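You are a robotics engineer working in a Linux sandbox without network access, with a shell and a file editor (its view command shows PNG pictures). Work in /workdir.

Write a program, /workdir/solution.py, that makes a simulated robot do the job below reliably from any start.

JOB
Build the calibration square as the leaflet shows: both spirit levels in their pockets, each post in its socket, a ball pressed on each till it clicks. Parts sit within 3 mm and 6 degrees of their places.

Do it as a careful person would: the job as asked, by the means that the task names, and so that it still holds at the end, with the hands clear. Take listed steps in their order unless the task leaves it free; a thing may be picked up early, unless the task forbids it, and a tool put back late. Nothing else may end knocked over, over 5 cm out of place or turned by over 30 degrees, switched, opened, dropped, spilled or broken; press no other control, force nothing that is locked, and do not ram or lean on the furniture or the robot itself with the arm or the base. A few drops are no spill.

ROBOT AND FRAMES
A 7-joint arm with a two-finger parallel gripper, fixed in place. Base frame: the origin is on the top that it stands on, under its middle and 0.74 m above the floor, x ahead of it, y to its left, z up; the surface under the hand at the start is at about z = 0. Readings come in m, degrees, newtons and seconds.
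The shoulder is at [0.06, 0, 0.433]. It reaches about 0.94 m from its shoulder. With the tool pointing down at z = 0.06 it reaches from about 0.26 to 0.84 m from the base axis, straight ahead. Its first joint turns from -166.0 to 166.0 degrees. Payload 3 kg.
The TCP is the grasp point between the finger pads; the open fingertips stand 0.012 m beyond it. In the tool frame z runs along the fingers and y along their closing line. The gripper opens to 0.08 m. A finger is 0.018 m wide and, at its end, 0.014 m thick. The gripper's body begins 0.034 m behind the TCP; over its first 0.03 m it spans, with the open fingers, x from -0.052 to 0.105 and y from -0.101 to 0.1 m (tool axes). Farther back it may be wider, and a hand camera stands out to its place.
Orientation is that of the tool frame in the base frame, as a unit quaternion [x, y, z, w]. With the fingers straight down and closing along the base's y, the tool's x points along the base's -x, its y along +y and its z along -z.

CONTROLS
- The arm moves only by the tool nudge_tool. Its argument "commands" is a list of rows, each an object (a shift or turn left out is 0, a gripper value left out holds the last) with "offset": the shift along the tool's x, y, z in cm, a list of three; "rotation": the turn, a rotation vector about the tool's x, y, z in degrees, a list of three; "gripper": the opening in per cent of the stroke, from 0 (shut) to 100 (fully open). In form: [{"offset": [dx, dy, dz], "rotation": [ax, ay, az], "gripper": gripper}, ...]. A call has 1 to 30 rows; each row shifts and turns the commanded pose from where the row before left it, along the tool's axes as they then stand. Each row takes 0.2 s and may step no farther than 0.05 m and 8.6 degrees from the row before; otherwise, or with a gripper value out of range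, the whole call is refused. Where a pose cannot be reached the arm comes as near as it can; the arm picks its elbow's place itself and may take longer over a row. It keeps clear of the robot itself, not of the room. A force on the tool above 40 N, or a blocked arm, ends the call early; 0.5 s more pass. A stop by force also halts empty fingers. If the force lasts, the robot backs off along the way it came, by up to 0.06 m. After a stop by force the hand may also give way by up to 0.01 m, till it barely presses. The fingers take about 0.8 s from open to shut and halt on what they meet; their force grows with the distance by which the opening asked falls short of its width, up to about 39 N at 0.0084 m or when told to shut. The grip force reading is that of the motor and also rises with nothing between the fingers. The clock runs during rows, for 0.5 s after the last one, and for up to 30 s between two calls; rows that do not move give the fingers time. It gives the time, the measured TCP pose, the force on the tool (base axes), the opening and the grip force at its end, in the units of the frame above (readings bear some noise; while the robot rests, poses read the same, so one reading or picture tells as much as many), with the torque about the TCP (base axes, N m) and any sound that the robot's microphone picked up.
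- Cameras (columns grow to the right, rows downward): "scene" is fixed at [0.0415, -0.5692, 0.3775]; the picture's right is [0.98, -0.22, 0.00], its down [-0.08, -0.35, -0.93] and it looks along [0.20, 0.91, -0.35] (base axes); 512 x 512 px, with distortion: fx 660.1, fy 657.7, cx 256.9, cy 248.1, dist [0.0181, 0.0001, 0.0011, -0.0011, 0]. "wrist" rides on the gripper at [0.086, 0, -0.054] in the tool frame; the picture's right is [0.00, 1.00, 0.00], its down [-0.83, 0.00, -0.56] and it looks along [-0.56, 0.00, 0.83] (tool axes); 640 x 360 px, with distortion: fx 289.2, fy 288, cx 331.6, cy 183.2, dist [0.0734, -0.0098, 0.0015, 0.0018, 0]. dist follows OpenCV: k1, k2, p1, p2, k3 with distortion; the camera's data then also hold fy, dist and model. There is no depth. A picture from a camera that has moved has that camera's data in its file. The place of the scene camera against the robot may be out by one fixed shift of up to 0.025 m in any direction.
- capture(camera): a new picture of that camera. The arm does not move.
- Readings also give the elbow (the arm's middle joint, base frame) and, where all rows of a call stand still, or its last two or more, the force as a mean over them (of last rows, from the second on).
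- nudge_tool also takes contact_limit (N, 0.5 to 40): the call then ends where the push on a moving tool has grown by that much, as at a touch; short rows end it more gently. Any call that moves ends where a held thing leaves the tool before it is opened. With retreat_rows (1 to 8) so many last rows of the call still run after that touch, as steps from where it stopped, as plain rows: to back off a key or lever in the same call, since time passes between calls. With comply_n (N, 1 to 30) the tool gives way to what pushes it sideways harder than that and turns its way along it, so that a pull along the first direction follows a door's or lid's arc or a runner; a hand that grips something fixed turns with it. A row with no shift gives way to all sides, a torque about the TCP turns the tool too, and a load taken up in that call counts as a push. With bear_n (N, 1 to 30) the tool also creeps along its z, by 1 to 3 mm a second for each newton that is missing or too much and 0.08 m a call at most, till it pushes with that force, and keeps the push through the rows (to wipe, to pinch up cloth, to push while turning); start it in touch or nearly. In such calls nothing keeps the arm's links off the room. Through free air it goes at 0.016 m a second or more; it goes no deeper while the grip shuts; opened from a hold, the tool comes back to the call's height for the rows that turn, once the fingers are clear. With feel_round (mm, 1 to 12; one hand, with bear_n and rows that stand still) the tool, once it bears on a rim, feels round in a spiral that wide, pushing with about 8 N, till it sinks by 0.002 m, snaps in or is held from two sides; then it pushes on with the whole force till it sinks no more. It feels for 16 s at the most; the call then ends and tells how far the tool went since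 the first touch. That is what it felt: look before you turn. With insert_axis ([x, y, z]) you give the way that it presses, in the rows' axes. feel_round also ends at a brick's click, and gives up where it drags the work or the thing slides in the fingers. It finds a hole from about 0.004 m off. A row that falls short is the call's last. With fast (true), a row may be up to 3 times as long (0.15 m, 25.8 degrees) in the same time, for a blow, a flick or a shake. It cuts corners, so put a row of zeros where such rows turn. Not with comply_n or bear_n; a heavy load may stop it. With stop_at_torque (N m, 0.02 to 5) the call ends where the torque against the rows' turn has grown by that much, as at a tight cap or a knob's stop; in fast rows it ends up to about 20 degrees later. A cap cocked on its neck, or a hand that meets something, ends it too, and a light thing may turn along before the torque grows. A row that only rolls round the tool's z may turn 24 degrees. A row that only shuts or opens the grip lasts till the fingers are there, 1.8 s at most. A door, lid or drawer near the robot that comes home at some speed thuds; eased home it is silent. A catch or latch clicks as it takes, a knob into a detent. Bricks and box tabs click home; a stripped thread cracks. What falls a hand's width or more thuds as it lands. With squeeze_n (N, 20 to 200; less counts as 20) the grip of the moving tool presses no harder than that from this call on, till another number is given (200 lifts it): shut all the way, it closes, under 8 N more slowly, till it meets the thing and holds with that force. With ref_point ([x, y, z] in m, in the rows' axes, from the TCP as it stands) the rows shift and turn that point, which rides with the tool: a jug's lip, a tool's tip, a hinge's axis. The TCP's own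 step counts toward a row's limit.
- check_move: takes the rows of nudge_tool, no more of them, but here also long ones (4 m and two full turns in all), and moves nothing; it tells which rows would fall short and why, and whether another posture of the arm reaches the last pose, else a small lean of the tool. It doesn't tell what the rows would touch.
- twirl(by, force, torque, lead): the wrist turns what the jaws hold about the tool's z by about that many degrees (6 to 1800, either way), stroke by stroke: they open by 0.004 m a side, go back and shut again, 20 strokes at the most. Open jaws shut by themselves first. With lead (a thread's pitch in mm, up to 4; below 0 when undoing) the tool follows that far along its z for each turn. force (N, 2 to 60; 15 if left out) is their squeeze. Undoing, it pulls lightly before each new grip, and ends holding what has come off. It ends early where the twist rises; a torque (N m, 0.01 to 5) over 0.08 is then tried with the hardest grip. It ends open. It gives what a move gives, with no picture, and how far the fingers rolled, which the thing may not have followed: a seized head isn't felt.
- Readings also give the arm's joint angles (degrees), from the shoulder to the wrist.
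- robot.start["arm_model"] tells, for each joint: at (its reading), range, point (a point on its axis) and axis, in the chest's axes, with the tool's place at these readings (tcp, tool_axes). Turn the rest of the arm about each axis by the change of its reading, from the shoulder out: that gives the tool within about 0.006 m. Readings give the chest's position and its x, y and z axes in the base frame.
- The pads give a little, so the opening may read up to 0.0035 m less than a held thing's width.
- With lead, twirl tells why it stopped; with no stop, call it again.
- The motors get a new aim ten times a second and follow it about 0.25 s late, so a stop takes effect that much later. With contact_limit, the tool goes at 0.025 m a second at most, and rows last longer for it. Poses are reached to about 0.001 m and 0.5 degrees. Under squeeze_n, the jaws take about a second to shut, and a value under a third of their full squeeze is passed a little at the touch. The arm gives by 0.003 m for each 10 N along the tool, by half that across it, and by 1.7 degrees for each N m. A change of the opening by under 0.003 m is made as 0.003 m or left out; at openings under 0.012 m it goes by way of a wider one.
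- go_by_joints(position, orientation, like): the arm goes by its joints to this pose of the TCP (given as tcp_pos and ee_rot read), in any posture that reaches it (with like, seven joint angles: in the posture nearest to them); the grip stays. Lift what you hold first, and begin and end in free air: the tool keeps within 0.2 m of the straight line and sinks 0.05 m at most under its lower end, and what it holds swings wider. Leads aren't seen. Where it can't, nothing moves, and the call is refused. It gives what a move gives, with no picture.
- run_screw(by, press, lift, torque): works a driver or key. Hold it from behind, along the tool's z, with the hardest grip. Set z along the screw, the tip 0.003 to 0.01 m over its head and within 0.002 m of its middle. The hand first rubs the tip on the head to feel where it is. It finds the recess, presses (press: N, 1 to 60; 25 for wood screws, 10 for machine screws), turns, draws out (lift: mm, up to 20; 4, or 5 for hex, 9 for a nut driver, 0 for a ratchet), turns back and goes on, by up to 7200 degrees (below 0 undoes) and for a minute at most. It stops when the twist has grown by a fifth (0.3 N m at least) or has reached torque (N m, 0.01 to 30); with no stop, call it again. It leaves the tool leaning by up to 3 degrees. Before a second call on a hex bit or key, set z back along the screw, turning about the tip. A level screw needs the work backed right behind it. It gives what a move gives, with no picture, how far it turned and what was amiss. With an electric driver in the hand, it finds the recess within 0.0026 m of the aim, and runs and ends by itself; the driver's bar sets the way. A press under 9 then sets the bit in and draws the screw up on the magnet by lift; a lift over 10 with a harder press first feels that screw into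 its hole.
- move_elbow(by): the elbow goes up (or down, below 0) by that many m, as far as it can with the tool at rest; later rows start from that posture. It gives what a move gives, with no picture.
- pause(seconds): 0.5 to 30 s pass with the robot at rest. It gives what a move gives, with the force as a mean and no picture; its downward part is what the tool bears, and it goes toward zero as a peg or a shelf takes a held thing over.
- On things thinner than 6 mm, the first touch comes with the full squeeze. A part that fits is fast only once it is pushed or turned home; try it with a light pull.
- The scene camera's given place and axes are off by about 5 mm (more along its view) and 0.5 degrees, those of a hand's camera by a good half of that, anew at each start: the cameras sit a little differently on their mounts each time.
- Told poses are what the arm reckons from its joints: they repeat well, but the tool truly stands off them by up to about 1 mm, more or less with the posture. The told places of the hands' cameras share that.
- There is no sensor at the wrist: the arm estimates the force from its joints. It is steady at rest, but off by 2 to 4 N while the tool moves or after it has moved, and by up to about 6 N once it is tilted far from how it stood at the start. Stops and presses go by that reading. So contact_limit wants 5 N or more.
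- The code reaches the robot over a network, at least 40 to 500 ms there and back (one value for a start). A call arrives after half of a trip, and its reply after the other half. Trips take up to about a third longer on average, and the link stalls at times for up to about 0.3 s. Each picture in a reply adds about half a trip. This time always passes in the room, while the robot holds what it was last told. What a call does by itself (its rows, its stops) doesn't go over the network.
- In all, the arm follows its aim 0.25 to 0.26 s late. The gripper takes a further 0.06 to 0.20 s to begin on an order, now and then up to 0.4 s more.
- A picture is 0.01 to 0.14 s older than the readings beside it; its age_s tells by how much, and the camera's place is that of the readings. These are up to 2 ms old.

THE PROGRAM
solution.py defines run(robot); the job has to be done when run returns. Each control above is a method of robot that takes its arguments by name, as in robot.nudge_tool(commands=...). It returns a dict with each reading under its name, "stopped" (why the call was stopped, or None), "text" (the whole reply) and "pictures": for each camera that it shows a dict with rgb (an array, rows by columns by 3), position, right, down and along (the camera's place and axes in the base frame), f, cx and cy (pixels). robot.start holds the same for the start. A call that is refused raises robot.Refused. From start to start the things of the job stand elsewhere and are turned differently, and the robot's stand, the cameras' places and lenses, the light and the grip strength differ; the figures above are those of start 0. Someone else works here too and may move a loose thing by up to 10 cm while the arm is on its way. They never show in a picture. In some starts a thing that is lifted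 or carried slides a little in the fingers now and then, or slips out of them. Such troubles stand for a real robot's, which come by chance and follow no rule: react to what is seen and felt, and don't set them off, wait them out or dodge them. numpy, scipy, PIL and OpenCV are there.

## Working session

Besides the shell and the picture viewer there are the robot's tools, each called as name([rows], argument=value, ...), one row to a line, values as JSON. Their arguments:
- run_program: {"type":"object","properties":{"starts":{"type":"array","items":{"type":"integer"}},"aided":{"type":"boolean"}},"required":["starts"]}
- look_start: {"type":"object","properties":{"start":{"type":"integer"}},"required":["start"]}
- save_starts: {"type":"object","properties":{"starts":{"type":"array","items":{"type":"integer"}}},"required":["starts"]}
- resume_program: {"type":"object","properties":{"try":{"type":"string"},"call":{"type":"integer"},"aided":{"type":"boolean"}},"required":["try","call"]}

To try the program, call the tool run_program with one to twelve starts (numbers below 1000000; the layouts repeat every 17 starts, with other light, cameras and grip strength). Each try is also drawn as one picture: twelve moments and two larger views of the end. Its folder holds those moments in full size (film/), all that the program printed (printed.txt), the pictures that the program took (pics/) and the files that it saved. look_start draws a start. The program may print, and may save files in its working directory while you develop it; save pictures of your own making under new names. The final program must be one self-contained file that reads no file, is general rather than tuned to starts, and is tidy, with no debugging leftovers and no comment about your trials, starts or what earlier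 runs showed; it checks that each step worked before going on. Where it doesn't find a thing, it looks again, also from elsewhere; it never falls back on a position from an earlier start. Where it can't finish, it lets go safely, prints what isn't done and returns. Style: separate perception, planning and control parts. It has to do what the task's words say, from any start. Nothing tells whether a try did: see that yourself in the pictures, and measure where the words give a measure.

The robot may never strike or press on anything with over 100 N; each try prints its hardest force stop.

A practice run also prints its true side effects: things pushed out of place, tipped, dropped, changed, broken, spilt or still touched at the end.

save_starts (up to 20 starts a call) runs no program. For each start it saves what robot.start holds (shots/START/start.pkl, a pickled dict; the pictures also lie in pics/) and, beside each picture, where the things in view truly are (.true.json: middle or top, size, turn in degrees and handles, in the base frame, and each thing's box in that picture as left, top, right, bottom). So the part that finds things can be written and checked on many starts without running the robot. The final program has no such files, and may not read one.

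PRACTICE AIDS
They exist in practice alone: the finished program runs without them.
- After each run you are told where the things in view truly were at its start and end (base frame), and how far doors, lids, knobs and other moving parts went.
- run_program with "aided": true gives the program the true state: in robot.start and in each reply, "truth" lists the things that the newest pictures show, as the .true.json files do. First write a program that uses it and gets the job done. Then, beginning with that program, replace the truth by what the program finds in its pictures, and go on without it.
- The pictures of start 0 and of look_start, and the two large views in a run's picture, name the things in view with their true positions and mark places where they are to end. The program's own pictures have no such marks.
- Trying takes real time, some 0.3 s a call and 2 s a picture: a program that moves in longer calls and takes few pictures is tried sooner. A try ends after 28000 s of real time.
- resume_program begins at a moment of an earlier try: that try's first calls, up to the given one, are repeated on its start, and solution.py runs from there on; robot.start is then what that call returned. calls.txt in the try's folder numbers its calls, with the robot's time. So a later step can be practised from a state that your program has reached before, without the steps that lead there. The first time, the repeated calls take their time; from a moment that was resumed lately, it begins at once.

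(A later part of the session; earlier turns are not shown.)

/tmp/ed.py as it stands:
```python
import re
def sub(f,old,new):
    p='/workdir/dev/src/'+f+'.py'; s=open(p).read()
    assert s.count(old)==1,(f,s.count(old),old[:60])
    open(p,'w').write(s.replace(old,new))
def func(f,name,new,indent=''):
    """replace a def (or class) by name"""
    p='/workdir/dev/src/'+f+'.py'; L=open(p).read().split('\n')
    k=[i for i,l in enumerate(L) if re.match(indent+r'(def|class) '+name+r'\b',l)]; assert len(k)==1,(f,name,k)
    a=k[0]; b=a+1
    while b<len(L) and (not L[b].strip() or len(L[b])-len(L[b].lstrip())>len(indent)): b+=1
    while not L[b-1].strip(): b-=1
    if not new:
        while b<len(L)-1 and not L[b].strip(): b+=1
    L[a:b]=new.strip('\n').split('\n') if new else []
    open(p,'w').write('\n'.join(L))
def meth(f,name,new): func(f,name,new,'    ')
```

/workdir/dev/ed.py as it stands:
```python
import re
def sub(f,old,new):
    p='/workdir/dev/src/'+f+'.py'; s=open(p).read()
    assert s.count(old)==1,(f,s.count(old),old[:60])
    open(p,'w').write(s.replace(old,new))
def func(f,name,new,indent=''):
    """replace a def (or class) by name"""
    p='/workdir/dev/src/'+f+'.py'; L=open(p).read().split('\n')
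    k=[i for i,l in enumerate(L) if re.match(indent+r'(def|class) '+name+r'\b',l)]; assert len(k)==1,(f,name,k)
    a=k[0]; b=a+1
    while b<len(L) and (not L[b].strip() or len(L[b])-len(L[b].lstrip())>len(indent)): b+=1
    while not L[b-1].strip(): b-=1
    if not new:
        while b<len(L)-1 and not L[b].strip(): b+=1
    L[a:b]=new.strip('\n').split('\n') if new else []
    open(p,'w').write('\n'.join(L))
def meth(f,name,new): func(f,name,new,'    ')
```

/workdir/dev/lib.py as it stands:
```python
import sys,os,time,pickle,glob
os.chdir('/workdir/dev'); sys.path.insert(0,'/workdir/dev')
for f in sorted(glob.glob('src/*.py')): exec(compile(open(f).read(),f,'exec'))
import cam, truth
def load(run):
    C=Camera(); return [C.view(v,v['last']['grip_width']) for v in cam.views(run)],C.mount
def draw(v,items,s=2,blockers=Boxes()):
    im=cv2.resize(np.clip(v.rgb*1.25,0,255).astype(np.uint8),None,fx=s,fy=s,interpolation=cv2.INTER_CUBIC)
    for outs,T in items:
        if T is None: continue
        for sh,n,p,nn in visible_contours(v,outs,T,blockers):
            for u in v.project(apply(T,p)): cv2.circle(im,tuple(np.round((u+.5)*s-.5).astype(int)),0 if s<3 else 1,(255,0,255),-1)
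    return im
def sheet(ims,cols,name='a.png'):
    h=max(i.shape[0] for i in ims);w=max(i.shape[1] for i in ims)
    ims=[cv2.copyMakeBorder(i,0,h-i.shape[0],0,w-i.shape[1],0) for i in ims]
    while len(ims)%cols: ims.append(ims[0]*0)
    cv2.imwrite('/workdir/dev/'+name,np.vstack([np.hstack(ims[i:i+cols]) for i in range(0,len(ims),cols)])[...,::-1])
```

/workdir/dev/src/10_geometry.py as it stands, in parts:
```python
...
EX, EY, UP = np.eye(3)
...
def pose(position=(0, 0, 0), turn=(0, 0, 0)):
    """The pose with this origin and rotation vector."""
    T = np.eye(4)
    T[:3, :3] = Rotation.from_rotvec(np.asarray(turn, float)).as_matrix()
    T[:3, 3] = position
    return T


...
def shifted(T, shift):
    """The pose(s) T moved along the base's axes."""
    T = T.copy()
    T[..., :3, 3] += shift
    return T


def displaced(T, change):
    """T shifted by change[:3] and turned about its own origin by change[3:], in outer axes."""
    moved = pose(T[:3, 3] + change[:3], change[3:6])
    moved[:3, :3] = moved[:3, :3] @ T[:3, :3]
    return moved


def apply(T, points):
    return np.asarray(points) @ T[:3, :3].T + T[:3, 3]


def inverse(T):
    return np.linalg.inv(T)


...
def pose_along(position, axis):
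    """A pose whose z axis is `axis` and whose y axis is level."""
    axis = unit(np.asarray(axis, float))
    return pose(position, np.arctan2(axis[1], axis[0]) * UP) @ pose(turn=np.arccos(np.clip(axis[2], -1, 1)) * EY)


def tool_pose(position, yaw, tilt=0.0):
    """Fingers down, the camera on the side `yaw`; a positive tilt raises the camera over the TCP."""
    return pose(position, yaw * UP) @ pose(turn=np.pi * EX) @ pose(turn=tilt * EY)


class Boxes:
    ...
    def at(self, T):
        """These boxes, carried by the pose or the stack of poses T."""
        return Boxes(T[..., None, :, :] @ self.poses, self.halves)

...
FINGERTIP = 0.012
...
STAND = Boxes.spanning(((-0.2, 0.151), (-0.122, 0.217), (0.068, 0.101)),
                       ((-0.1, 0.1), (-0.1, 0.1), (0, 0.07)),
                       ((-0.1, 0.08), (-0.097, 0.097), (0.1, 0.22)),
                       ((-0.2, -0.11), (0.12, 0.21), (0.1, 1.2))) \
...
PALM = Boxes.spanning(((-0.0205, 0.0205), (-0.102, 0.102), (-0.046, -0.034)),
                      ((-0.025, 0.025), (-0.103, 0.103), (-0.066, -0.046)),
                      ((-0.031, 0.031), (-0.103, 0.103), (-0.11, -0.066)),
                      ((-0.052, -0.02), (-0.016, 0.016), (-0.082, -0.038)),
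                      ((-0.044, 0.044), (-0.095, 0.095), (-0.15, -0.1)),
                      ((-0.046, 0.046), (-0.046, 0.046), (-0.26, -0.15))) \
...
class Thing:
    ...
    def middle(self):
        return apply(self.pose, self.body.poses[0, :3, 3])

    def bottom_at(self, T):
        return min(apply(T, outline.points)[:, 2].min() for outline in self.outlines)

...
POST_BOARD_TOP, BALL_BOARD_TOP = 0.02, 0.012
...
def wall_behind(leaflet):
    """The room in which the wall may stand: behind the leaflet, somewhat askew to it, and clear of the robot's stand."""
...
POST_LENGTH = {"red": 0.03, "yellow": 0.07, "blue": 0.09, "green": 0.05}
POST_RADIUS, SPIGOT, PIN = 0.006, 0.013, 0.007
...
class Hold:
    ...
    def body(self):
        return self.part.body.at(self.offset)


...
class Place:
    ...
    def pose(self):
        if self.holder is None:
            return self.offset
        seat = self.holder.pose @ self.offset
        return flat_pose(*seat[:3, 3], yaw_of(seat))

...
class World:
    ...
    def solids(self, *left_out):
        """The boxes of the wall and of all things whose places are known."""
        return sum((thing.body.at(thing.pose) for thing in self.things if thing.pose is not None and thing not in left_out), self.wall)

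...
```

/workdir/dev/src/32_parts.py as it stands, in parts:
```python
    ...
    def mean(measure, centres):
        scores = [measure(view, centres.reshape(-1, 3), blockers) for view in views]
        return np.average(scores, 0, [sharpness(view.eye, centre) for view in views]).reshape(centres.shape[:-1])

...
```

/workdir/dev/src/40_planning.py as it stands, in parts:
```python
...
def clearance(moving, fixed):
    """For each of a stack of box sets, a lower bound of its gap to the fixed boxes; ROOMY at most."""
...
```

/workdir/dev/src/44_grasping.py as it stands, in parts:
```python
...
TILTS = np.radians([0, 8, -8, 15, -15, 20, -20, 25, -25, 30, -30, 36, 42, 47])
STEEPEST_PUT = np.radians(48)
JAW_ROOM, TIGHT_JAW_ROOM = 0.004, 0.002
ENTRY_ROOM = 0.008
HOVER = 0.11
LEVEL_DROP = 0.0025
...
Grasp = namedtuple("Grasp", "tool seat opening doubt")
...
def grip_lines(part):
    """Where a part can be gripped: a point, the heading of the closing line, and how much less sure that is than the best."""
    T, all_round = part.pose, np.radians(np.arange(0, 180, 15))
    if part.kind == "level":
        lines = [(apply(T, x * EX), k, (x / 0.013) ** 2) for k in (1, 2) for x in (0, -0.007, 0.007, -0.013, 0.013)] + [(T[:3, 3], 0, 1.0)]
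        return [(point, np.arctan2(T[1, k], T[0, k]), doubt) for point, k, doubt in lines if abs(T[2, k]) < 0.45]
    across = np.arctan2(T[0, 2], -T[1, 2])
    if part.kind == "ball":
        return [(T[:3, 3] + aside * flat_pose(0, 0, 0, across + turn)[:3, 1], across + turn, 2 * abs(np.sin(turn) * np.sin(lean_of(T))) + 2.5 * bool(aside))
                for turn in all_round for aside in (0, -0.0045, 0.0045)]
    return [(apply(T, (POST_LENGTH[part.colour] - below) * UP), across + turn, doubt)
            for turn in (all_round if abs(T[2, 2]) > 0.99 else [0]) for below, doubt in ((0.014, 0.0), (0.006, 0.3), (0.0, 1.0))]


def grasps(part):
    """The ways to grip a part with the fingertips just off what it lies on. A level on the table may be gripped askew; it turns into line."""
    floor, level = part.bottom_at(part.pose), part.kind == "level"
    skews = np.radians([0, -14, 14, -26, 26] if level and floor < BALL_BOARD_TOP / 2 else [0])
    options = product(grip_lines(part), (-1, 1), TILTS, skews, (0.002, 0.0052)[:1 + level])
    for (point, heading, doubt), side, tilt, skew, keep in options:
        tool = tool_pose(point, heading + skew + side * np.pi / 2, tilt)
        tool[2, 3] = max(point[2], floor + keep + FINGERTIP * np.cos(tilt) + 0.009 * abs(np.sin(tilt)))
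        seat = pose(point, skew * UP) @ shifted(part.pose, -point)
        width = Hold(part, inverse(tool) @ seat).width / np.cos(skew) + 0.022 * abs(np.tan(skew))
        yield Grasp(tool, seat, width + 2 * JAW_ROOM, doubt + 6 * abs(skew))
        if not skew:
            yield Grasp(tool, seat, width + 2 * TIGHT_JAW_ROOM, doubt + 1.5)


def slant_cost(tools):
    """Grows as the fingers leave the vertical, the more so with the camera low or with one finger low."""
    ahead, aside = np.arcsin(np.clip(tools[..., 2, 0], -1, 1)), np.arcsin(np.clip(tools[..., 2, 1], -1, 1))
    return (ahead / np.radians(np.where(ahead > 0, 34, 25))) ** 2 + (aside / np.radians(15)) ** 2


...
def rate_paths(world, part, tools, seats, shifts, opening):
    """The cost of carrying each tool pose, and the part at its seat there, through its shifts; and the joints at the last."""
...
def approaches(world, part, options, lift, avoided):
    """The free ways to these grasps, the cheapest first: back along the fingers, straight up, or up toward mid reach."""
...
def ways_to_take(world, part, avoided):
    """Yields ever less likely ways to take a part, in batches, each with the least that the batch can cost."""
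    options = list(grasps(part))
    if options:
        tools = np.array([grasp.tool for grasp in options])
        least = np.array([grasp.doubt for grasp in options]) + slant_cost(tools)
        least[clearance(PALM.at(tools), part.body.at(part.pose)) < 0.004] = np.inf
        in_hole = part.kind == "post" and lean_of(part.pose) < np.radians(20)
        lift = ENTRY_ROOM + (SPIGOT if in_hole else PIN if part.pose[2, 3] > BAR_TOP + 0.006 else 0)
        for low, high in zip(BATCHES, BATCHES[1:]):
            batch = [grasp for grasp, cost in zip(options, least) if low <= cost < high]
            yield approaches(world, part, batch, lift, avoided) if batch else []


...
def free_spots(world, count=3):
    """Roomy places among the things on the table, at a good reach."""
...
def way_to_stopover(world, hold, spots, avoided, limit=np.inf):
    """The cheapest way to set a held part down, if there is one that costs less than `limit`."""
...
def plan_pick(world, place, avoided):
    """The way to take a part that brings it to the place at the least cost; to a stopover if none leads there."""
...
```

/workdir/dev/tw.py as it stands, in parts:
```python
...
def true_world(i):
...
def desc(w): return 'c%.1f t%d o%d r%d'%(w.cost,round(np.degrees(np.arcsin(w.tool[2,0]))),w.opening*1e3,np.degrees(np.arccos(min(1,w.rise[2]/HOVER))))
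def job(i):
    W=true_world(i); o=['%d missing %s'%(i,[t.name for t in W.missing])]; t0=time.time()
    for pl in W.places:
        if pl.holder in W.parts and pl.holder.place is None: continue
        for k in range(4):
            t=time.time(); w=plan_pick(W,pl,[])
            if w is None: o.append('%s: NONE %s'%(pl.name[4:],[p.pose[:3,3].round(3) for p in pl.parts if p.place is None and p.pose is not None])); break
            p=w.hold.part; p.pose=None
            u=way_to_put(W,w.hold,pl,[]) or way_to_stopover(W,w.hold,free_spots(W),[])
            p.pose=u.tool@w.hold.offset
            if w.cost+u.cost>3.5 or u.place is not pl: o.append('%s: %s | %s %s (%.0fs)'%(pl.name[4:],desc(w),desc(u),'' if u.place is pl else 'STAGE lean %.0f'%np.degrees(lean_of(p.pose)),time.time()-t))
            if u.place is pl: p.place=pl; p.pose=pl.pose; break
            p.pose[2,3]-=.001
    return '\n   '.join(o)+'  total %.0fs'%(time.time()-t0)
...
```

```bash
cd /workdir/dev; cp -r src /tmp/src_ctx6; cat > /tmp/e1.py <<'EOF'
import sys; sys.path.insert(0,'/workdir/dev')
from ed import *
sub('44_grasping','STEEPEST_PUT = np.radians(48)','STEEPEST_PUT = np.radians(68)')
func('44_grasping','way_to_put','''
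def righting_costs(world, post, seats):
    """For each pose of a lying post, how hard it is to grip it at the slants from which it can be stood up."""
    costs, shifts = [], np.tile(np.outer((0, HOVER / 2, HOVER), UP), (len(seats), 1, 1))
    for turn, tilt in ((np.pi, TILTS.max()), (0, TILTS.min())):
        tops = [apply(seat, POST_LENGTH[post.colour] * UP) * (1, 1, 0) + 1.5 * FINGERTIP * UP for seat in seats]
        tools = np.array([tool_pose(top, np.arctan2(seat[1, 2], seat[0, 2]) + turn, tilt) for top, seat in zip(tops, seats)])
        costs.append(np.minimum(rate_paths(world, post, tools, np.array(seats), shifts, 2 * (POST_RADIUS + JAW_ROOM))[0], 5.0))
    return np.mean(costs, axis=0)


def way_to_put(world, hold, place, avoided, limit=np.inf):
    """The cheapest way to bring a held part into a place, if there is one that costs less than `limit`."""
    pocket = hold.part.kind == "level" and place.holder is not None
    seat = shifted(place.pose, pocket * LEVEL_DROP * UP)
    seats = [displaced(seat, np.append(np.zeros(3), yaw * UP)) for yaw in np.radians(np.arange(0, 360, 180 if pocket else 15))]
    tool = seat @ inverse(hold.offset)
    if (place.parts and hold.chances <= 0) or -tool[2, 2] < np.cos(STEEPEST_PUT) or slant_cost(tool) >= limit:
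        return None
    lying_post = hold.part.kind == "post" and place.holder is None
    doubts = righting_costs(world, hold.part, seats) if lying_post else np.zeros(len(seats))
    options = [Grasp(seat @ inverse(hold.offset), seat, hold.width + 2 * TIGHT_JAW_ROOM + 0.003, doubt) for seat, doubt in zip(seats, doubts)]
    ways = approaches(world, hold.part, options, ENTRY_ROOM + place.depth, avoided)
    return replace(ways[0], place=place) if ways and ways[0].cost < limit else None
''')
EOF
python /tmp/e1.py
cat > lp.py <<'EOF'
# planner loop for lying posts
from tw import *
def job(i):
    rng=np.random.default_rng(i); o=[]; W=true_world(i)
    if W.leaflet.pose is not None: W.wall=wall_behind(W.leaflet.pose)
    for pl in W.places[:6]:
        p=next(q for q in pl.parts if q.place is None)
        if p.kind=='post' and p.pose is not None:
            home=p.pose[:3,3].copy()
            for rep in range(1):
                while True:
                    s=rng.random(); c=(home*s+pl.pose[:3,3]*(1-s))*(1,1,0)+np.append(rng.normal(0,.05,2),.006); a=rng.uniform(0,7)
                    p.pose=pose_along(c,(np.cos(a),np.sin(a),0))
                    if clearance(p.body.at(p.pose[None]),W.solids(p)+STAND)[0]>.003: break
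                t=time.time(); line='%d %s at %s:'%(i,p.colour,c[:2].round(2))
                for k in range(5):
                    w=plan_pick(W,pl,[])
                    if w is None: line+=' NONE'; break
                    p.pose=None
                    u=way_to_put(W,w.hold,pl,[]) or way_to_stopover(W,w.hold,free_spots(W),[])
                    p.pose=u.tool@w.hold.offset
                    line+=' [%s > %s %s]'%(desc(w)[:-7],desc(u)[:-7],'HOME' if u.place is pl else 'table' if u.place.holder is None else 'hole')
                    if u.place is pl: break
                    if u.place.holder is None: p.pose=pose_along(p.pose[:3,3]*(1,1,0)+.006*UP,p.pose[:3,2]*(1,1,0))
                o.append(line+' %.0fs'%(time.time()-t))
        p.place=pl; p.pose=pl.pose
    return '\n'.join(o)
if __name__=='__main__':
    from multiprocessing import Pool
    for o in Pool(2).imap(job,[int(a) for a in sys.argv[1:]] or range(17)): print(o,flush=True)
EOF
OMP_NUM_THREADS=1 timeout 570 python lp.py
```

```text
0 red at [0.22 0.48]: [c2.2 t0 > c8.9 t-8 table] [c1.8 t-30  > c3.4 t60  HOME] 3s
0 yellow at [0.27 0.36]: [c0.5 t-8 > c8.6 t0 table] [c1.4 t-30  > c3.1 t60  HOME] 2s
0 blue at [0.32 0.47]: [c1.5 t-30  > c3.1 t60  HOME] 1s
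0 green at [0.17 0.47]: [c2.1 t47  > c3.3 t-43  HOME] 1s
1 red at [0.36 0.29]: [c3.9 t8 > c9.4 t15  table] [c2.2 t-30  > c3.7 t60  HOME] 2s
1 yellow at [0.3  0.18]: [c1.4 t0  > c8.8 t-8 table] [c1.5 t-30  > c3.1 t60  HOME] 3s
1 blue at [0.42 0.33]: [c0.8 t0 > c8.8 t8 table] [c1.6 t-30  > c3.2 t60  HOME] 2s
1 green at [0.26 0.19]: NONE 0s
2 red at [0.21 0.32]: NONE 0s
2 yellow at [0.15 0.35]: [c2.5 t20  > c10.2 t25  table] [c1.5 t-30  > c3.1 t60  HOME] 4s
2 blue at [0.3  0.39]: NONE 0s
2 green at [0.25 0.36]: [c1.6 t0 > c8.9 t8 table] [c1.7 t-30  > c3.1 t60  HOME] 2s
3 red at [ 0.07 -0.14]: NONE 0s
3 yellow at [0.44 0.  ]: [c3.7 t8 > c9.0 t15  table] [c1.6 t-30  > c3.1 t60  HOME] 1s
3 blue at [ 0.24 -0.16]: NONE 0s
3 green at [0.26 0.01]: [c1.6 t-30  > c3.1 t60  HOME] 0s
4 red at [0.76 0.36]: [c1.5 t15  > c9.5 t20  table] [c1.8 t-30  > c3.4 t60  HOME] 1s
4 yellow at [0.7  0.23]: [c2.8 t20  > c9.8 t25  table] [c1.5 t-30  > c3.2 t60  HOME] 3s
4 blue at [0.81 0.28]: [c2.1 t-30  > c3.4 t60  HOME] 1s
4 green at [0.57 0.17]: [c1.6 t36  > c4.8 t-54  HOME] 1s
5 red at [ 0.68 -0.22]: [c1.4 t8 > c9.2 t0 table] [c2.7 t47  > c3.5 t-43  HOME] 3s
5 yellow at [ 0.7  -0.17]: [c2.3 t-25  > c4.1 t65  HOME] 1s
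5 blue at [ 0.71 -0.23]: [c1.2 t0 > c9.3 t8 table] [c2.2 t-30 > c3.3 t60  HOME] 4s
5 green at [ 0.69 -0.15]: [c1.8 t30 > c6.1 t-60 HOME] 1s
6 red at [0.7  0.14]: [c0.3 t0 > c8.7 t8 table] [c2.2 t47  > c3.0 t-43  HOME] 3s
6 yellow at [0.76 0.39]: NONE 0s
6 blue at [0.77 0.27]: NONE 0s
6 green at [0.33 0.01]: [c1.9 t-25  > c3.8 t65  HOME] 1s
7 red at [0.61 0.33]: [c4.6 t42 > c3.7 t-48  HOME] 1s
7 yellow at [0.51 0.3 ]: [c3.0 t-25  > c3.8 t65  HOME] 1s
7 blue at [0.66 0.44]: [c0.8 t0 > c12.0 t-8 table] [c3.5 t47 > c3.0 t-43  HOME] 28s
7 green at [0.67 0.25]: [c0.1 t8 > c9.5 t0 table] [c1.2 t-25  > c4.0 t65 HOME] 7s
8 red at [ 0.39 -0.34]: NONE 0s
8 yellow at [ 0.57 -0.16]: NONE 0s
8 blue at [ 0.36 -0.28]: [c2.4 t-30  > c3.2 t60  HOME] 1s
8 green at [ 0.37 -0.27]: [c4.7 t25  > c7.2 t-65 HOME] 0s
9 red at [0.65 0.31]: [c2.6 t-30  > c3.3 t60  HOME] 1s
9 yellow at [0.67 0.33]: [c1.1 t-25  > c4.0 t65  HOME] 1s
9 blue at [0.66 0.29]: NONE 0s
9 green at [0.66 0.35]: [c2.6 t-25  > c3.9 t65  HOME] 1s
10 red at [0.62 0.14]: [c0.6 t8 > c9.0 t15  table] [c1.8 t-30  > c3.3 t60  HOME] 2s
10 yellow at [0.74 0.07]: NONE 0s
10 blue at [0.65 0.16]: NONE 0s
10 green at [0.63 0.03]: [c0.5 t0 > c8.8 t-8 table] [c1.5 t-30  > c3.2 t60  HOME] 3s
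11 red at [0.51 0.23]: [c1.7 t-30  > c3.1 t60  HOME] 1s
11 yellow at [0.32 0.18]: [c1.5 t-30  > c3.1 t60  HOME] 1s
11 blue at [0.05 0.34]: NONE 0s
11 green at [0.23 0.18]: [c4.6 t-25  > c4.1 t65  HOME] 0s
12 red at [0.18 0.18]: [c3.7 t-25  > c3.9 t65  HOME] 0s
12 yellow at [0.16 0.26]: [c4.4 t-25  > c3.7 t65  HOME] 1s
12 blue at [0.28 0.26]: [c8.2 t25  > c10.3 t30  table] [c1.1 t-25  > c3.7 t65  HOME] 2s
12 green at [0.35 0.24]: [c0.9 t0 > c8.9 t8 table] [c1.6 t-30  > c3.1 t60  HOME] 2s
13 red at [0.04 0.74]: [c0.3 t0 > c8.7 t-8 table] [c1.8 t-30  > c3.2 t60  HOME] 2s
13 yellow at [0.14 0.57]: [c2.3 t-25  > c3.7 t65  HOME] 1s
13 blue at [0.2  0.78]: [c7.1 t47  > c3.0 t-43  HOME] 0s
13 green at [0.27 0.55]: [c3.5 t-25  > c3.9 t65  HOME] 1s
14 red at [0.11 0.23]: NONE 0s
14 yellow at [0.23 0.3 ]: NONE 0s
14 blue at [0.14 0.47]: NONE 0s
14 green at [0.44 0.28]: [c1.7 t8 > c9.1 t15  table] [c1.5 t-30  > c3.2 t60  HOME] 2s
15 red at [ 0.28 -0.19]: [c0.8 t0 > c9.1 t-8 table] [c1.8 t-30  > c3.2 t60  HOME] 2s
15 yellow at [ 0.17 -0.1 ]: NONE 0s
15 blue at [ 0.12 -0.14]: NONE 0s
15 green at [ 0.23 -0.34]: [c0.8 t8 > c9.1 t15  table] [c1.6 t-30  > c3.2 t60  HOME] 2s
16 red at [0.35 0.21]: [c0.3 t0 > c9.1 t8 table] [c1.9 t-30  > c3.2 t60  HOME] 4s
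16 yellow at [0.29 0.08]: [c1.7 t15  > c9.5 t20  table] [c1.5 t-30  > c3.1 t60  HOME] 2s
16 blue at [0.37 0.23]: [c5.7 t36  > c10.9 t42  table] [c1.5 t-30  > c3.2 t60  HOME] 2s
16 green at [0.25 0.06]: NONE 0s
```

```bash
cd /workdir/dev; cat > lp2.py <<'EOF'
# why can a lying post not be taken?
from tw import *
def cases(i,reps=1,seed=0):
    rng=np.random.default_rng(i+seed); W=true_world(i)
    if W.leaflet.pose is not None: W.wall=wall_behind(W.leaflet.pose)
    for pl in W.places[:6]:
        p=next(q for q in pl.parts if q.place is None)
        if p.kind=='post' and p.pose is not None:
            home=p.pose[:3,3].copy()
            for rep in range(reps):
                while True:
                    s=rng.random(); c=(home*s+pl.pose[:3,3]*(1-s))*(1,1,0)+np.append(rng.normal(0,.05,2),.006); a=rng.uniform(0,7)
                    p.pose=pose_along(c,(np.cos(a),np.sin(a),0))
                    if clearance(p.body.at(p.pose[None]),W.solids(p)+STAND)[0]>.003: break
                yield W,pl,p
        p.place=pl; p.pose=pl.pose
def can(W,p): return any(len(b) for b in ways_to_take(W,p,[]))
def job(i):
    o=[]
    for W,pl,p in cases(i):
        if not can(W,p):
            why=[]
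            for t in W.things:
                if t is not p and t.pose is not None and t is not W.leaflet:
                    T=t.pose; t.pose=None
                    if can(W,p): why.append(t.name+('*' if t.place else ''))
                    t.pose=T
            o.append('%d %s %s gaps %s blocked by %s'%(i,p.colour,p.middle.round(2),{t.name[:6]:int(1e3*clearance(p.body.at(p.pose[None]),t.body.at(t.pose))[0]) for t in W.things if t is not p and t.pose is not None and clearance(p.body.at(p.pose[None]),t.body.at(t.pose))[0]<.03},why))
    return '\n'.join(o)
if __name__=='__main__':
    from multiprocessing import Pool
    for o in Pool(2).imap(job,[int(a) for a in sys.argv[1:]] or range(17)):
        if o: print(o,flush=True)
EOF
OMP_NUM_THREADS=1 timeout 570 python lp2.py
```

```text
1 green [0.26 0.17 0.01] gaps {} blocked by ['yellow post*']
2 red [0.23 0.33 0.01] gaps {'frame': 14} blocked by ['frame', 'green post']
2 blue [0.35 0.38 0.01] gaps {'frame': 24} blocked by []
3 red [ 0.06 -0.15  0.01] gaps {'frame': 24} blocked by []
3 blue [ 0.22 -0.12  0.01] gaps {'frame': 23} blocked by []
6 yellow [0.73 0.42 0.01] gaps {'post b': 10} blocked by []
6 blue [0.81 0.26 0.01] gaps {'post b': 28} blocked by ['green post']
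8 red [ 0.4  -0.35  0.01] gaps {'frame': 4} blocked by ['frame']
8 yellow [ 0.56 -0.13  0.01] gaps {'frame': 8, 'spirit': 20} blocked by ['frame']
9 blue [0.64 0.25 0.01] gaps {'frame': 7, 'red po': 22} blocked by ['yellow post*']
10 yellow [0.77 0.08 0.01] gaps {'post b': 4} blocked by ['post board']
10 blue [0.69 0.18 0.01] gaps {'frame': 15, 'post b': 29} blocked by ['green post']
11 blue [0.01 0.32 0.01] gaps {'post b': 12} blocked by []
14 red [0.13 0.22 0.01] gaps {} blocked by []
14 yellow [0.24 0.27 0.01] gaps {'frame': 19, 'post b': 4, 'green ': 27} blocked by []
14 blue [0.19 0.49 0.01] gaps {'leafle': 6} blocked by []
15 yellow [ 0.15 -0.08  0.01] gaps {} blocked by []
15 blue [ 0.14 -0.1   0.01] gaps {} blocked by []
16 green [0.27 0.04 0.01] gaps {} blocked by ['yellow post*']
```

```bash
cd /workdir/runs; for r in 016* 017* 018* 019* 020*; do echo "$r: $(grep -c . $r/printed.txt) | $(grep -o "the [a-z ]* slipped" $r/printed.txt | sed 's/the //;s/ slipped//' | tr '\n' ',')"; done; cat 020_start35/printed.txt | cut -c1-150 | head -40
```

```text
016_start0: 13 | 
016_start1: 3 | red post,
016_start2: 15 | ball,
016_start3: 2 | 
016_start4: 6 | ball,
016_start5: 7 | red post,
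017_start0: 1 | 
018_start10: 1 | 
018_start11: 2 | 
018_start6: 3 | red post,
018_start7: 1 | 
018_start8: 1 | 
018_start9: 20 | ball,
019_start12: 1 | 
019_start13: 2 | 
019_start14: 1 | 
019_start15: 8 | ball,
019_start16: 11 | spirit level,green post,green post,green post,green post,
019_start9: 1 | 
020_start0: 4 | 
020_start15: 1 | 
020_start2: 8 | spirit level,spirit level,spirit level,
020_start35: 37 | yellow post,yellow post,yellow post,yellow post,yellow post,green post,green post,ball,
020_start37: 5 | 
020_start38: 9 | ball,ball,
020_start40: 2 | 
020_start5: 8 | green post,
At the yellow post: the yellow post slipped out of the fingers.
At the yellow post: the arm stopped on its way: the held thing left the tool; the commanded pose is now the measured one.
Backing off: the yellow post slipped out of the fingers.
At the yellow post: the yellow post slipped out of the fingers.
At the yellow post: the yellow post slipped out of the fingers.
At the yellow post: the yellow post slipped out of the fingers.
At the green post: the arm stopped on its way: the held thing left the tool; the commanded pose is now the measured one.
Backing off: the green post slipped out of the fingers.
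At the green post: things lie otherwise than planned.
At the green post: the ball is no longer where it was.
At the green post: the green post slipped out of the fingers.
At the green post: the green post did not go in.
At the ball on the red post: the red post is no longer where it was.
At the ball on the blue post: the arm stopped on its way: the held thing left the tool; the commanded pose is now the measured one.
Backing off: the ball slipped out of the fingers.
ld()
    ~~~~~~~~~~^^
  File "solution.py", line 2018, in build
    self.work_at(place)
    ~~~~~~~~~~~~^^^^^^^
  File "solution.py", line 1997, in work_at
    self.search([self.arm.tool[:3, 3]], [])
    ~~~~~~~~~~~^^^^^^^^^^^^^^^^^^^^^^^^^^^^
  File "solution.py", line 1964, in search
    arm.grip(STROKE)
    ~~~~~~~~^^^^^^^^
  File "solution.py", line 1744, in grip
    self._send("nudge_tool", commands=[{"gripper": 100 * min(opening / STROKE, 1)}])
    ~~~~~~~~~~^^^^^^^^^^^^^^^^^^^^^^^^^^^^^^^^^^^^^^^^^^^^^^^^^^^^^^^^^^^^^^^^^^^^^^
  File "solution.py", line 1688, in _send
    self.reply = getattr(self.robot, control)(**arguments)
                 ~~~~~~~~~~~~~~~~~~~~~~~~~~~~^^^^^^^^^^^^^
  File "solution.py", line 2067, in call
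    if len(s.log)>MAXCALLS: raise RuntimeError('too many calls')
                            ^^^^^^^^^^^^^^^^^^^^^^^^^^^^^^^^^^^^
RuntimeError: too many calls

real 1469 s cpu 208 s calls 901
```

```bash
cd /workdir/runs; for r in 019_start16 020_start2 020_start35; do echo == $r; grep -E "plan_pick|SETBACK|put done|take done" $r/trace.txt | grep -v "^.... _\|sits" | cut -c1-150 | awk '{k=$1; if (!(k==p && $3=="SETBACK")) print; p=k}' | head -60; done
```

```text
== 019_start16
  26 plan_pick spirit level c0.1 at [ 0.639 -0.004  0.019] yaw -153 tilt 8 open 23 rise 8 -> None 
  38 take done width 14.3 
  48 put done spirit level c0.1 at [0.618 0.014 0.018] yaw 180 tilt 8 open 22 rise 8 -> a free spot on the table 
  57 plan_pick spirit level c0.1 at [0.617 0.014 0.019] yaw 179 tilt 8 open 23 rise 8 -> None 
  68 take done width 14.3 
  80 put done spirit level c1.4 at [0.36  0.027 0.038] yaw -111 tilt 7 open 22 rise 7 -> the level in the long arm 
  80 plan_pick spirit level c0.1 at [0.827 0.008 0.019] yaw -48 tilt 8 open 23 rise 8 -> None 
  88 take SETBACK the spirit level is no longer where it was
  99 plan_pick spirit level c5.1 at [0.89  0.031 0.021] yaw -25 tilt 30 open 35 rise 30 -> None 
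 110 take SETBACK the spirit level slipped out of the fingers
 120 plan_pick spirit level c3.0 at [0.883 0.035 0.021] yaw 155 tilt -25 open 23 rise 25 -> None 
 132 take done width 14.1 
 143 put done spirit level c1.7 at [0.492 0.145 0.042] yaw -21 tilt -24 open 22 rise 24 -> the level in the short arm 
 143 plan_pick red post c2.6 at [0.269 0.314 0.045] yaw 146 tilt 8 open 20 rise 8 -> None 
 155 take done width 11.8 
 166 put done red post c0.1 at [0.414 0.174 0.055] yaw -159 tilt 8 open 19 rise 8 -> the red post 
 166 plan_pick yellow post c0.5 at [0.169 0.318 0.076] yaw 19 tilt 0 open 20 rise 0 -> None 
 179 take done width 12.0 
 193 put done yellow post c0.0 at [0.384 0.087 0.089] yaw 13 tilt 0 open 19 rise 0 -> the yellow post 
 193 plan_pick blue post c0.0 at [0.219 0.316 0.097] yaw 55 tilt 0 open 20 rise 0 -> None 
 205 take done width 11.8 
 217 put done blue post c0.0 at [0.542 0.126 0.108] yaw 154 tilt 0 open 19 rise 0 -> the blue post 
 217 plan_pick green post c0.2 at [0.318 0.314 0.056] yaw -108 tilt 15 open 20 rise 15 -> None 
 228 take SETBACK the green post slipped out of the fingers
 237 plan_pick green post c1.8 at [0.315 0.233 0.013] yaw -106 tilt 0 open 20 rise 0 -> None 
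 248 take done width 10.7 
 249 put SETBACK the arm stopped on its way: the held thing left the tool; the commanded pose is now the measured one
 257 plan_pick green post c3.5 at [0.457 0.266 0.017] yaw -31 tilt 30 open 20 rise 30 -> None 
 269 take SETBACK the green post slipped out of the fingers
 279 plan_pick green post c4.9 at [0.476 0.261 0.017] yaw 152 tilt 25 open 20 rise 25 -> None 
 290 take done width 10.5 
 297 put SETBACK the hand met something on its way down
 306 plan_pick green post c2.4 at [0.549 0.275 0.017] yaw -149 tilt 42 open 20 rise 0 -> None 
 318 take done width 10.9 
 330 put SETBACK the green post did not go in
 352 put done green post c3.8 at [ 0.342 -0.042  0.066] yaw -65 tilt -47 open 19 rise 47 -> the green post 
 352 plan_pick ball c0.1 at [0.652 0.331 0.015] yaw -120 tilt 8 open 27 rise 8 -> None 
 364 take done width 17.4 
 368 put SETBACK the red post is no longer where it was
 392 put done ball c0.4 at [0.417 0.174 0.076] yaw -170 tilt 10 open 26 rise 10 -> the ball on the red post 
 392 plan_pick ball c0.3 at [0.426 0.327 0.016] yaw 120 tilt 15 open 27 rise 15 -> None 
 403 take done width 17.4 
 419 put done ball c0.3 at [ 0.337 -0.031  0.097] yaw 159 tilt 15 open 26 rise 15 -> the ball on the green post 
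 419 plan_pick ball c1.1 at [0.75  0.214 0.026] yaw -15 tilt 0 open 27 rise 0 -> None 
 431 take done width 17.6 
 446 put done ball c0.1 at [0.383 0.086 0.116] yaw -111 tilt 0 open 26 rise 0 -> the ball on the yellow post 
 446 plan_pick ball c2.6 at [0.838 0.315 0.017] yaw 15 tilt 36 open 27 rise 36 -> None 
 459 take done width 17.6 
 474 put done ball c1.2 at [0.543 0.126 0.138] yaw 174 tilt 36 open 26 rise 36 -> the ball on the blue post 
== 020_start2
  24 plan_pick spirit level c0.0 at [0.672 0.162 0.019] yaw -89 tilt 0 open 23 rise 0 -> None 
  36 take SETBACK the spirit level slipped out of the fingers
  45 plan_pick spirit level c0.0 at [0.519 0.184 0.019] yaw -140 tilt 0 open 23 rise 0 -> None 
  52 take SETBACK the spirit level is no longer where it was
  63 plan_pick spirit level c0.0 at [0.495 0.13  0.019] yaw -138 tilt 0 open 23 rise 0 -> None 
  75 take done width 14.1 
  86 put done spirit level c1.3 at [0.295 0.157 0.038] yaw -83 tilt 0 open 22 rise 31 -> the level in the long arm 
  86 plan_pick spirit level c1.5 at [0.698 0.141 0.019] yaw -143 tilt 20 open 48 rise 20 -> None (6s)
  99 take done width 38.9 
 110 put done spirit level c7.3 at [0.481 0.234 0.022] yaw 0 tilt 0 open 47 rise 0 -> a free spot on the table 
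 118 plan_pick spirit level c1.0 at [0.476 0.234 0.019] yaw -179 tilt 0 open 48 rise 0 -> None (6s)
 130 take done width 38.9 
 140 put done spirit level c7.7 at [0.44  0.154 0.019] yaw -165 tilt 20 open 47 rise 20 -> a free spot on the table 
 148 plan_pick spirit level c1.0 at [0.435 0.153 0.018] yaw -164 tilt 0 open 48 rise 0 -> None (6s)
 160 take done width 38.9 
 171 put done spirit level c7.7 at [0.58  0.195 0.02 ] yaw -165 tilt 20 open 47 rise 20 -> a free spot on the table 
 180 plan_pick spirit level c1.0 at [0.575 0.193 0.017] yaw -165 tilt 0 open 48 rise 0 -> None (6s)
 192 take done width 38.9 
 202 put done spirit level c7.7 at [0.478 0.235 0.02 ] yaw -150 tilt 20 open 47 rise 20 -> a free spot on the table 
 210 plan_pick spirit level c1.1 at [0.474 0.233 0.017] yaw -149 tilt 0 open 48 rise 0 -> None (6s)
 222 take done width 38.9 
 232 put done spirit level c7.7 at [0.499 0.216 0.02 ] yaw -150 tilt 20 open 47 rise 20 -> a free spot on the table 
 240 plan_pick spirit level c1.0 at [0.495 0.214 0.017] yaw -150 tilt 0 open 48 rise 0 -> None (6s)
 252 take done width 38.9 
 253 put SETBACK the arm stopped on its way: the held thing left the tool; the commanded pose is now the measured one
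 261 plan_pick spirit level c1.0 at [0.438 0.174 0.019] yaw -72 tilt 0 open 48 rise 0 -> None (6s)
 268 take SETBACK the spirit level is turned otherwise than it seemed
 269 plan_pick spirit level c0.0 at [0.439 0.174 0.015] yaw 18 tilt 0 open 23 rise 0 -> None (4s)
 280 take done width 14.1 
 282 put SETBACK the arm stopped on its way: the held thing left the tool; the commanded pose is now the measured one
 290 plan_pick spirit level c0.0 at [0.552 0.194 0.018] yaw -31 tilt 0 open 23 rise 0 -> None 
 302 take done width 14.1 
 313 put done spirit level c0.9 at [0.343 0.322 0.039] yaw -173 tilt 0 open 22 rise 0 -> the level in the short arm 
 313 plan_pick red post c1.8 at [0.134 0.416 0.044] yaw -179 tilt 8 open 20 rise 8 -> None 
 324 take done width 11.8 
 335 put done red post c0.1 at [0.276 0.314 0.056] yaw -142 tilt 8 open 19 rise 8 -> the red post 
 335 plan_pick yellow post c0.7 at [0.053 0.471 0.076] yaw -75 tilt 8 open 20 rise 0 -> None 
 346 take done width 11.8 
 358 put done yellow post c0.0 at [0.287 0.219 0.089] yaw -144 tilt 7 open 19 rise 7 -> the yellow post 
 358 plan_pick blue post c0.0 at [0.093 0.444 0.096] yaw 85 tilt 0 open 20 rise 0 -> None 
 370 take done width 11.8 
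 381 put done blue post c0.0 at [0.409 0.33  0.109] yaw -147 tilt 0 open 19 rise 0 -> the blue post 
 381 plan_pick green post c0.2 at [0.176 0.387 0.056] yaw -102 tilt 15 open 20 rise 15 -> None 
 392 take done width 11.8 
 404 put done green post c0.3 at [0.304 0.095 0.068] yaw -139 tilt 15 open 19 rise 15 -> the green post 
 404 plan_pick ball c0.1 at [0.758 0.175 0.015] yaw 15 tilt 8 open 27 rise 8 -> None 
 416 take done width 17.8 
 431 put done ball c0.1 at [0.276 0.314 0.077] yaw -83 tilt 8 open 26 rise 8 -> the ball on the red post 
 431 plan_pick ball c0.2 at [0.629 0.117 0.016] yaw -165 tilt 15 open 27 rise 15 -> None 
 443 take done width 17.4 
 456 put done ball c0.3 at [0.303 0.096 0.098] yaw -173 tilt 15 open 26 rise 15 -> the ball on the green post 
 456 plan_pick ball c0.1 at [0.539 0.115 0.015] yaw -165 tilt 8 open 27 rise 8 -> None 
 468 take done width 17.4 
 482 put done ball c0.1 at [0.289 0.22  0.116] yaw -172 tilt 8 open 26 rise 8 -> the ball on the yellow post 
 482 plan_pick ball c0.2 at [0.554 0.379 0.014] yaw -90 tilt 0 open 27 rise 0 -> None 
 494 take done width 17.4 
 510 put done ball c0.0 at [0.411 0.331 0.136] yaw -172 tilt 0 open 26 rise 0 -> the ball on the blue post 
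== 020_start35
  24 plan_pick spirit level c0.0 at [0.616 0.377 0.018] yaw -101 tilt 0 open 23 rise 0 -> None 
  35 take done width 14.2 
  47 put done spirit level c1.3 at [0.337 0.077 0.039] yaw -103 tilt 0 open 22 rise 31 -> the level in the long arm 
  47 plan_pick spirit level c2.1 at [0.384 0.28  0.021] yaw 177 tilt 20 open 23 rise 20 -> None 
  58 take done width 14.2 
  69 put done spirit level c1.4 at [0.447 0.211 0.04 ] yaw 166 tilt 19 open 22 rise 19 -> the level in the short arm 
  69 plan_pick red post c2.2 at [0.314 0.333 0.045] yaw -140 tilt 8 open 20 rise 8 -> None 
  80 take done width 11.2 
  91 put done red post c0.1 at [0.373 0.229 0.057] yaw -138 tilt 8 open 19 rise 8 -> the red post 
  91 plan_pick yellow post c0.2 at [0.214 0.33  0.076] yaw 16 tilt 8 open 20 rise 8 -> None 
 101 take SETBACK the yellow post slipped out of the fingers
 110 plan_pick yellow post c0.2 at [0.201 0.326 0.088] yaw -32 tilt 8 open 20 rise 8 -> None 
 122 take done width 11.9 
 123 put SETBACK the arm stopped on its way: the held thing left the tool; the commanded pose is now the measured one
 131 plan_pick yellow post c2.2 at [0.298 0.253 0.015] yaw 165 tilt 0 open 20 rise 0 -> None 
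 142 take done width 10.9 
 153 put done yellow post c9.2 at [0.636 0.21  0.016] yaw 0 tilt 0 open 19 rise 0 -> a free spot on the table 
 161 plan_pick yellow post c0.1 at [0.636 0.211 0.017] yaw 0 tilt 8 open 20 rise 8 -> None 
 172 take SETBACK the yellow post slipped out of the fingers
 181 plan_pick yellow post c0.0 at [0.573 0.213 0.015] yaw -179 tilt 0 open 20 rise 0 -> None 
 191 take SETBACK the yellow post slipped out of the fingers
 200 plan_pick yellow post c0.1 at [0.568 0.214 0.015] yaw 1 tilt 0 open 20 rise 0 -> None 
 212 take done width 10.9 
 222 put done yellow post c9.2 at [0.644 0.239 0.015] yaw -150 tilt 0 open 19 rise 0 -> a free spot on the table 
 230 plan_pick yellow post c0.1 at [0.642 0.239 0.016] yaw -150 tilt 8 open 20 rise 8 -> None 
 242 take done width 10.9 
 252 put done yellow post c9.4 at [0.648 0.224 0.017] yaw -165 tilt 8 open 19 rise 8 -> a free spot on the table 
 260 plan_pick yellow post c0.1 at [0.648 0.225 0.015] yaw -165 tilt 8 open 20 rise 8 -> None 
 272 take done width 10.9 
 282 put done yellow post c9.4 at [0.648 0.224 0.017] yaw -165 tilt 8 open 19 rise 8 -> a free spot on the table 
 290 plan_pick yellow post c0.1 at [0.647 0.225 0.016] yaw -165 tilt 8 open 20 rise 8 -> None 
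 302 take done width 10.9 
 312 put done yellow post c9.4 at [0.648 0.224 0.017] yaw -165 tilt 8 open 19 rise 8 -> a free spot on the table 
 320 plan_pick yellow post c0.1 at [0.648 0.225 0.016] yaw -165 tilt 8 open 20 rise 8 -> None 
 332 take done width 10.9 
 342 put done yellow post c9.4 at [0.648 0.224 0.017] yaw -165 tilt 8 open 19 rise 8 -> a free spot on the table 
 350 plan_pick yellow post c0.1 at [0.648 0.225 0.016] yaw -164 tilt 8 open 20 rise 8 -> None 
 361 take SETBACK the yellow post slipped out of the fingers
 370 plan_pick yellow post c0.0 at [0.673 0.229 0.015] yaw 13 tilt 0 open 20 rise 0 -> None 
 382 take done width 10.6 
 392 put done yellow post c8.9 at [0.643 0.182 0.021] yaw -30 tilt 0 open 19 rise 0 -> a free spot on the table 
 400 plan_pick yellow post c2.2 at [0.645 0.184 0.018] yaw 150 tilt 47 open 20 rise 0 -> None 
 413 take done width 10.9 
 425 put done yellow post c2.9 at [0.36  0.144 0.088] yaw 31 tilt -42 open 19 rise 42 -> the yellow post 
 425 plan_pick blue post c0.0 at [0.263 0.332 0.097] yaw 56 tilt 0 open 20 rise 0 -> None 
 436 take done width 11.9 
 447 put done blue post c0.0 at [0.502 0.201 0.108] yaw -150 tilt 0 open 19 rise 0 -> the blue post 
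 447 plan_pick green post c0.2 at [0.363 0.336 0.057] yaw -134 tilt 15 open 20 rise 15 -> None 
 458 take done width 11.9 
 459 put SETBACK the arm stopped on its way: the held thing left the tool; the commanded pose is now the measured one
 467 plan_pick green post c0.4 at [0.5   0.306 0.015] yaw -35 tilt 8 open 20 rise 8 -> None 
 478 take done width 10.6 
 488 put done green post c8.9 at [0.727 0.219 0.02 ] yaw 15 tilt 15 open 19 rise 15 -> a free spot on the table 
 496 plan_pick green post c0.1 at [0.729 0.221 0.015] yaw -165 tilt 8 open 20 rise 8 -> None 
 509 take done width 10.9 
 519 put done green post c9.2 at [0.726 0.228 0.016] yaw -150 tilt 8 open 19 rise 8 -> a free spot on the table 
 528 plan_pick green post c0.1 at [0.725 0.23  0.015] yaw -149 tilt 8 open 20 rise 8 -> None 
 541 take done width 10.6 
 551 put done green post c9.4 at [0.729 0.22  0.016] yaw -165 tilt 8 open 19 rise 8 -> a free spot on the table 
 560 plan_pick green post c0.1 at [0.728 0.22  0.016] yaw -164 tilt 8 open 20 rise 8 -> None 
```

```bash
cd /workdir/dev; cat > /tmp/e2.py <<'EOF'
import sys; sys.path.insert(0,'/workdir/dev')
from ed import *
sub('44_grasping','''    return [(apply(T, (POST_LENGTH[part.colour] - below) * UP), across + turn, doubt)
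            for turn in (all_round if abs(T[2, 2]) > 0.99 else [0]) for below, doubt in ((0.014, 0.0), (0.006, 0.3), (0.0, 1.0))]
''','''    length, standing = POST_LENGTH[part.colour], abs(T[2, 2]) > 0.99
    heights = [(length - 0.014, 0.0), (length - 0.006, 0.3), (length, 1.0)] + [(z, 1.0) for z in np.arange(0, length - 0.02, 0.012) if not standing]
    return [(apply(T, z * UP), across + turn, doubt) for turn in (all_round if standing else [0]) for z, doubt in heights]
''')
sub('44_grasping','''A level on the table may be gripped askew; it turns into line."""
    floor, level = part.bottom_at(part.pose), part.kind == "level"
    skews = np.radians([0, -14, 14, -26, 26] if level and floor < BALL_BOARD_TOP / 2 else [0])
''','''A long part that lies may be gripped askew; it turns into line."""
    floor, level = part.bottom_at(part.pose), part.kind == "level"
    lying = part.kind != "ball" and floor < BALL_BOARD_TOP / 2 and abs(part.pose[2, 0 if level else 2]) < 0.1
    skews = np.radians([0] if not lying else [0, -14, 14, -26, 26] if level else [0, -15, 15, -30, 30, -45, 45])
''')
sub('44_grasping','''        tools = np.array([grasp.tool for grasp in options])
        least = np.array([grasp.doubt for grasp in options]) + slant_cost(tools)
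        least[clearance(PALM.at(tools), part.body.at(part.pose)) < 0.004] = np.inf
''','''        tools, seats, _, doubts = map(np.array, zip(*options))
        least, gaps = doubts + slant_cost(tools), clearance(part.body.at(np.array([part.pose, *seats])), STAND + world.solids(part))
        least[(clearance(PALM.at(tools), part.body.at(part.pose)) < 0.004) | (gaps[1:] < min(gaps[0], 0.002) - 0.0005)] = np.inf
''')
EOF
python /tmp/e2.py
python - <<'EOF'
s=open('lp2.py').read()
s=s.replace("s=rng.random(); c=","s=rng.choice([0,1,rng.random()]); c=").replace(">.003: break",">.001 and np.hypot(c[0]-.06,c[1])>.25: break").replace("cases(i):","cases(i,2):")
open('lp2.py','w').write(s)
EOF
time OMP_NUM_THREADS=1 timeout 570 python lp2.py
```

```text
0 green [0.05 0.27 0.01] gaps {'frame': 20} blocked by ['frame']
1 red [0.37 0.27 0.01] gaps {'frame': 10} blocked by ['frame', 'green post']
1 blue [0.32 0.38 0.01] gaps {'post b': 13} blocked by ['post board']
4 red [0.84 0.3  0.01] gaps {'blue p': 26} blocked by []
4 red [0.77 0.28 0.01] gaps {'green ': 8} blocked by ['blue post', 'green post']
4 yellow [0.97 0.21 0.01] gaps {} blocked by []
4 yellow [1.01 0.13 0.01] gaps {} blocked by []
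5 red [ 0.57 -0.32  0.01] gaps {'frame': 3, 'spirit': 15} blocked by ['frame']
6 red [0.72 0.39 0.01] gaps {'post b': 26} blocked by ['post board', 'blue post', 'green post']
7 yellow [0.54 0.13 0.01] gaps {'frame': 7, 'spirit': 18} blocked by ['frame']
10 yellow [0.98 0.15 0.01] gaps {'post b': 14} blocked by []
10 yellow [0.92 0.03 0.01] gaps {} blocked by ['blue post']
10 green [0.48 0.03 0.01] gaps {'frame': 4, 'spirit': 24} blocked by ['frame']
11 yellow [0.41 0.1  0.01] gaps {'frame': 12, 'spirit': 23} blocked by ['frame']
11 yellow [0.15 0.32 0.01] gaps {'post b': 4} blocked by ['post board', 'blue post', 'green post']
11 green [0.34 0.08 0.01] gaps {'frame': 8, 'spirit': 18} blocked by ['frame']
12 green [0.29 0.44 0.01] gaps {'leafle': 8, 'post b': 15} blocked by []
13 yellow [0.27 0.82 0.01] gaps {} blocked by ['blue post']
13 yellow [0.29 0.9  0.01] gaps {} blocked by []
14 blue [0.34 0.41 0.01] gaps {'leafle': 2} blocked by []
15 red [ 0.29 -0.14  0.01] gaps {'post b': 10} blocked by ['post board', 'green post']
real	0m54.850s
user	1m44.828s
sys	0m1.945s
```

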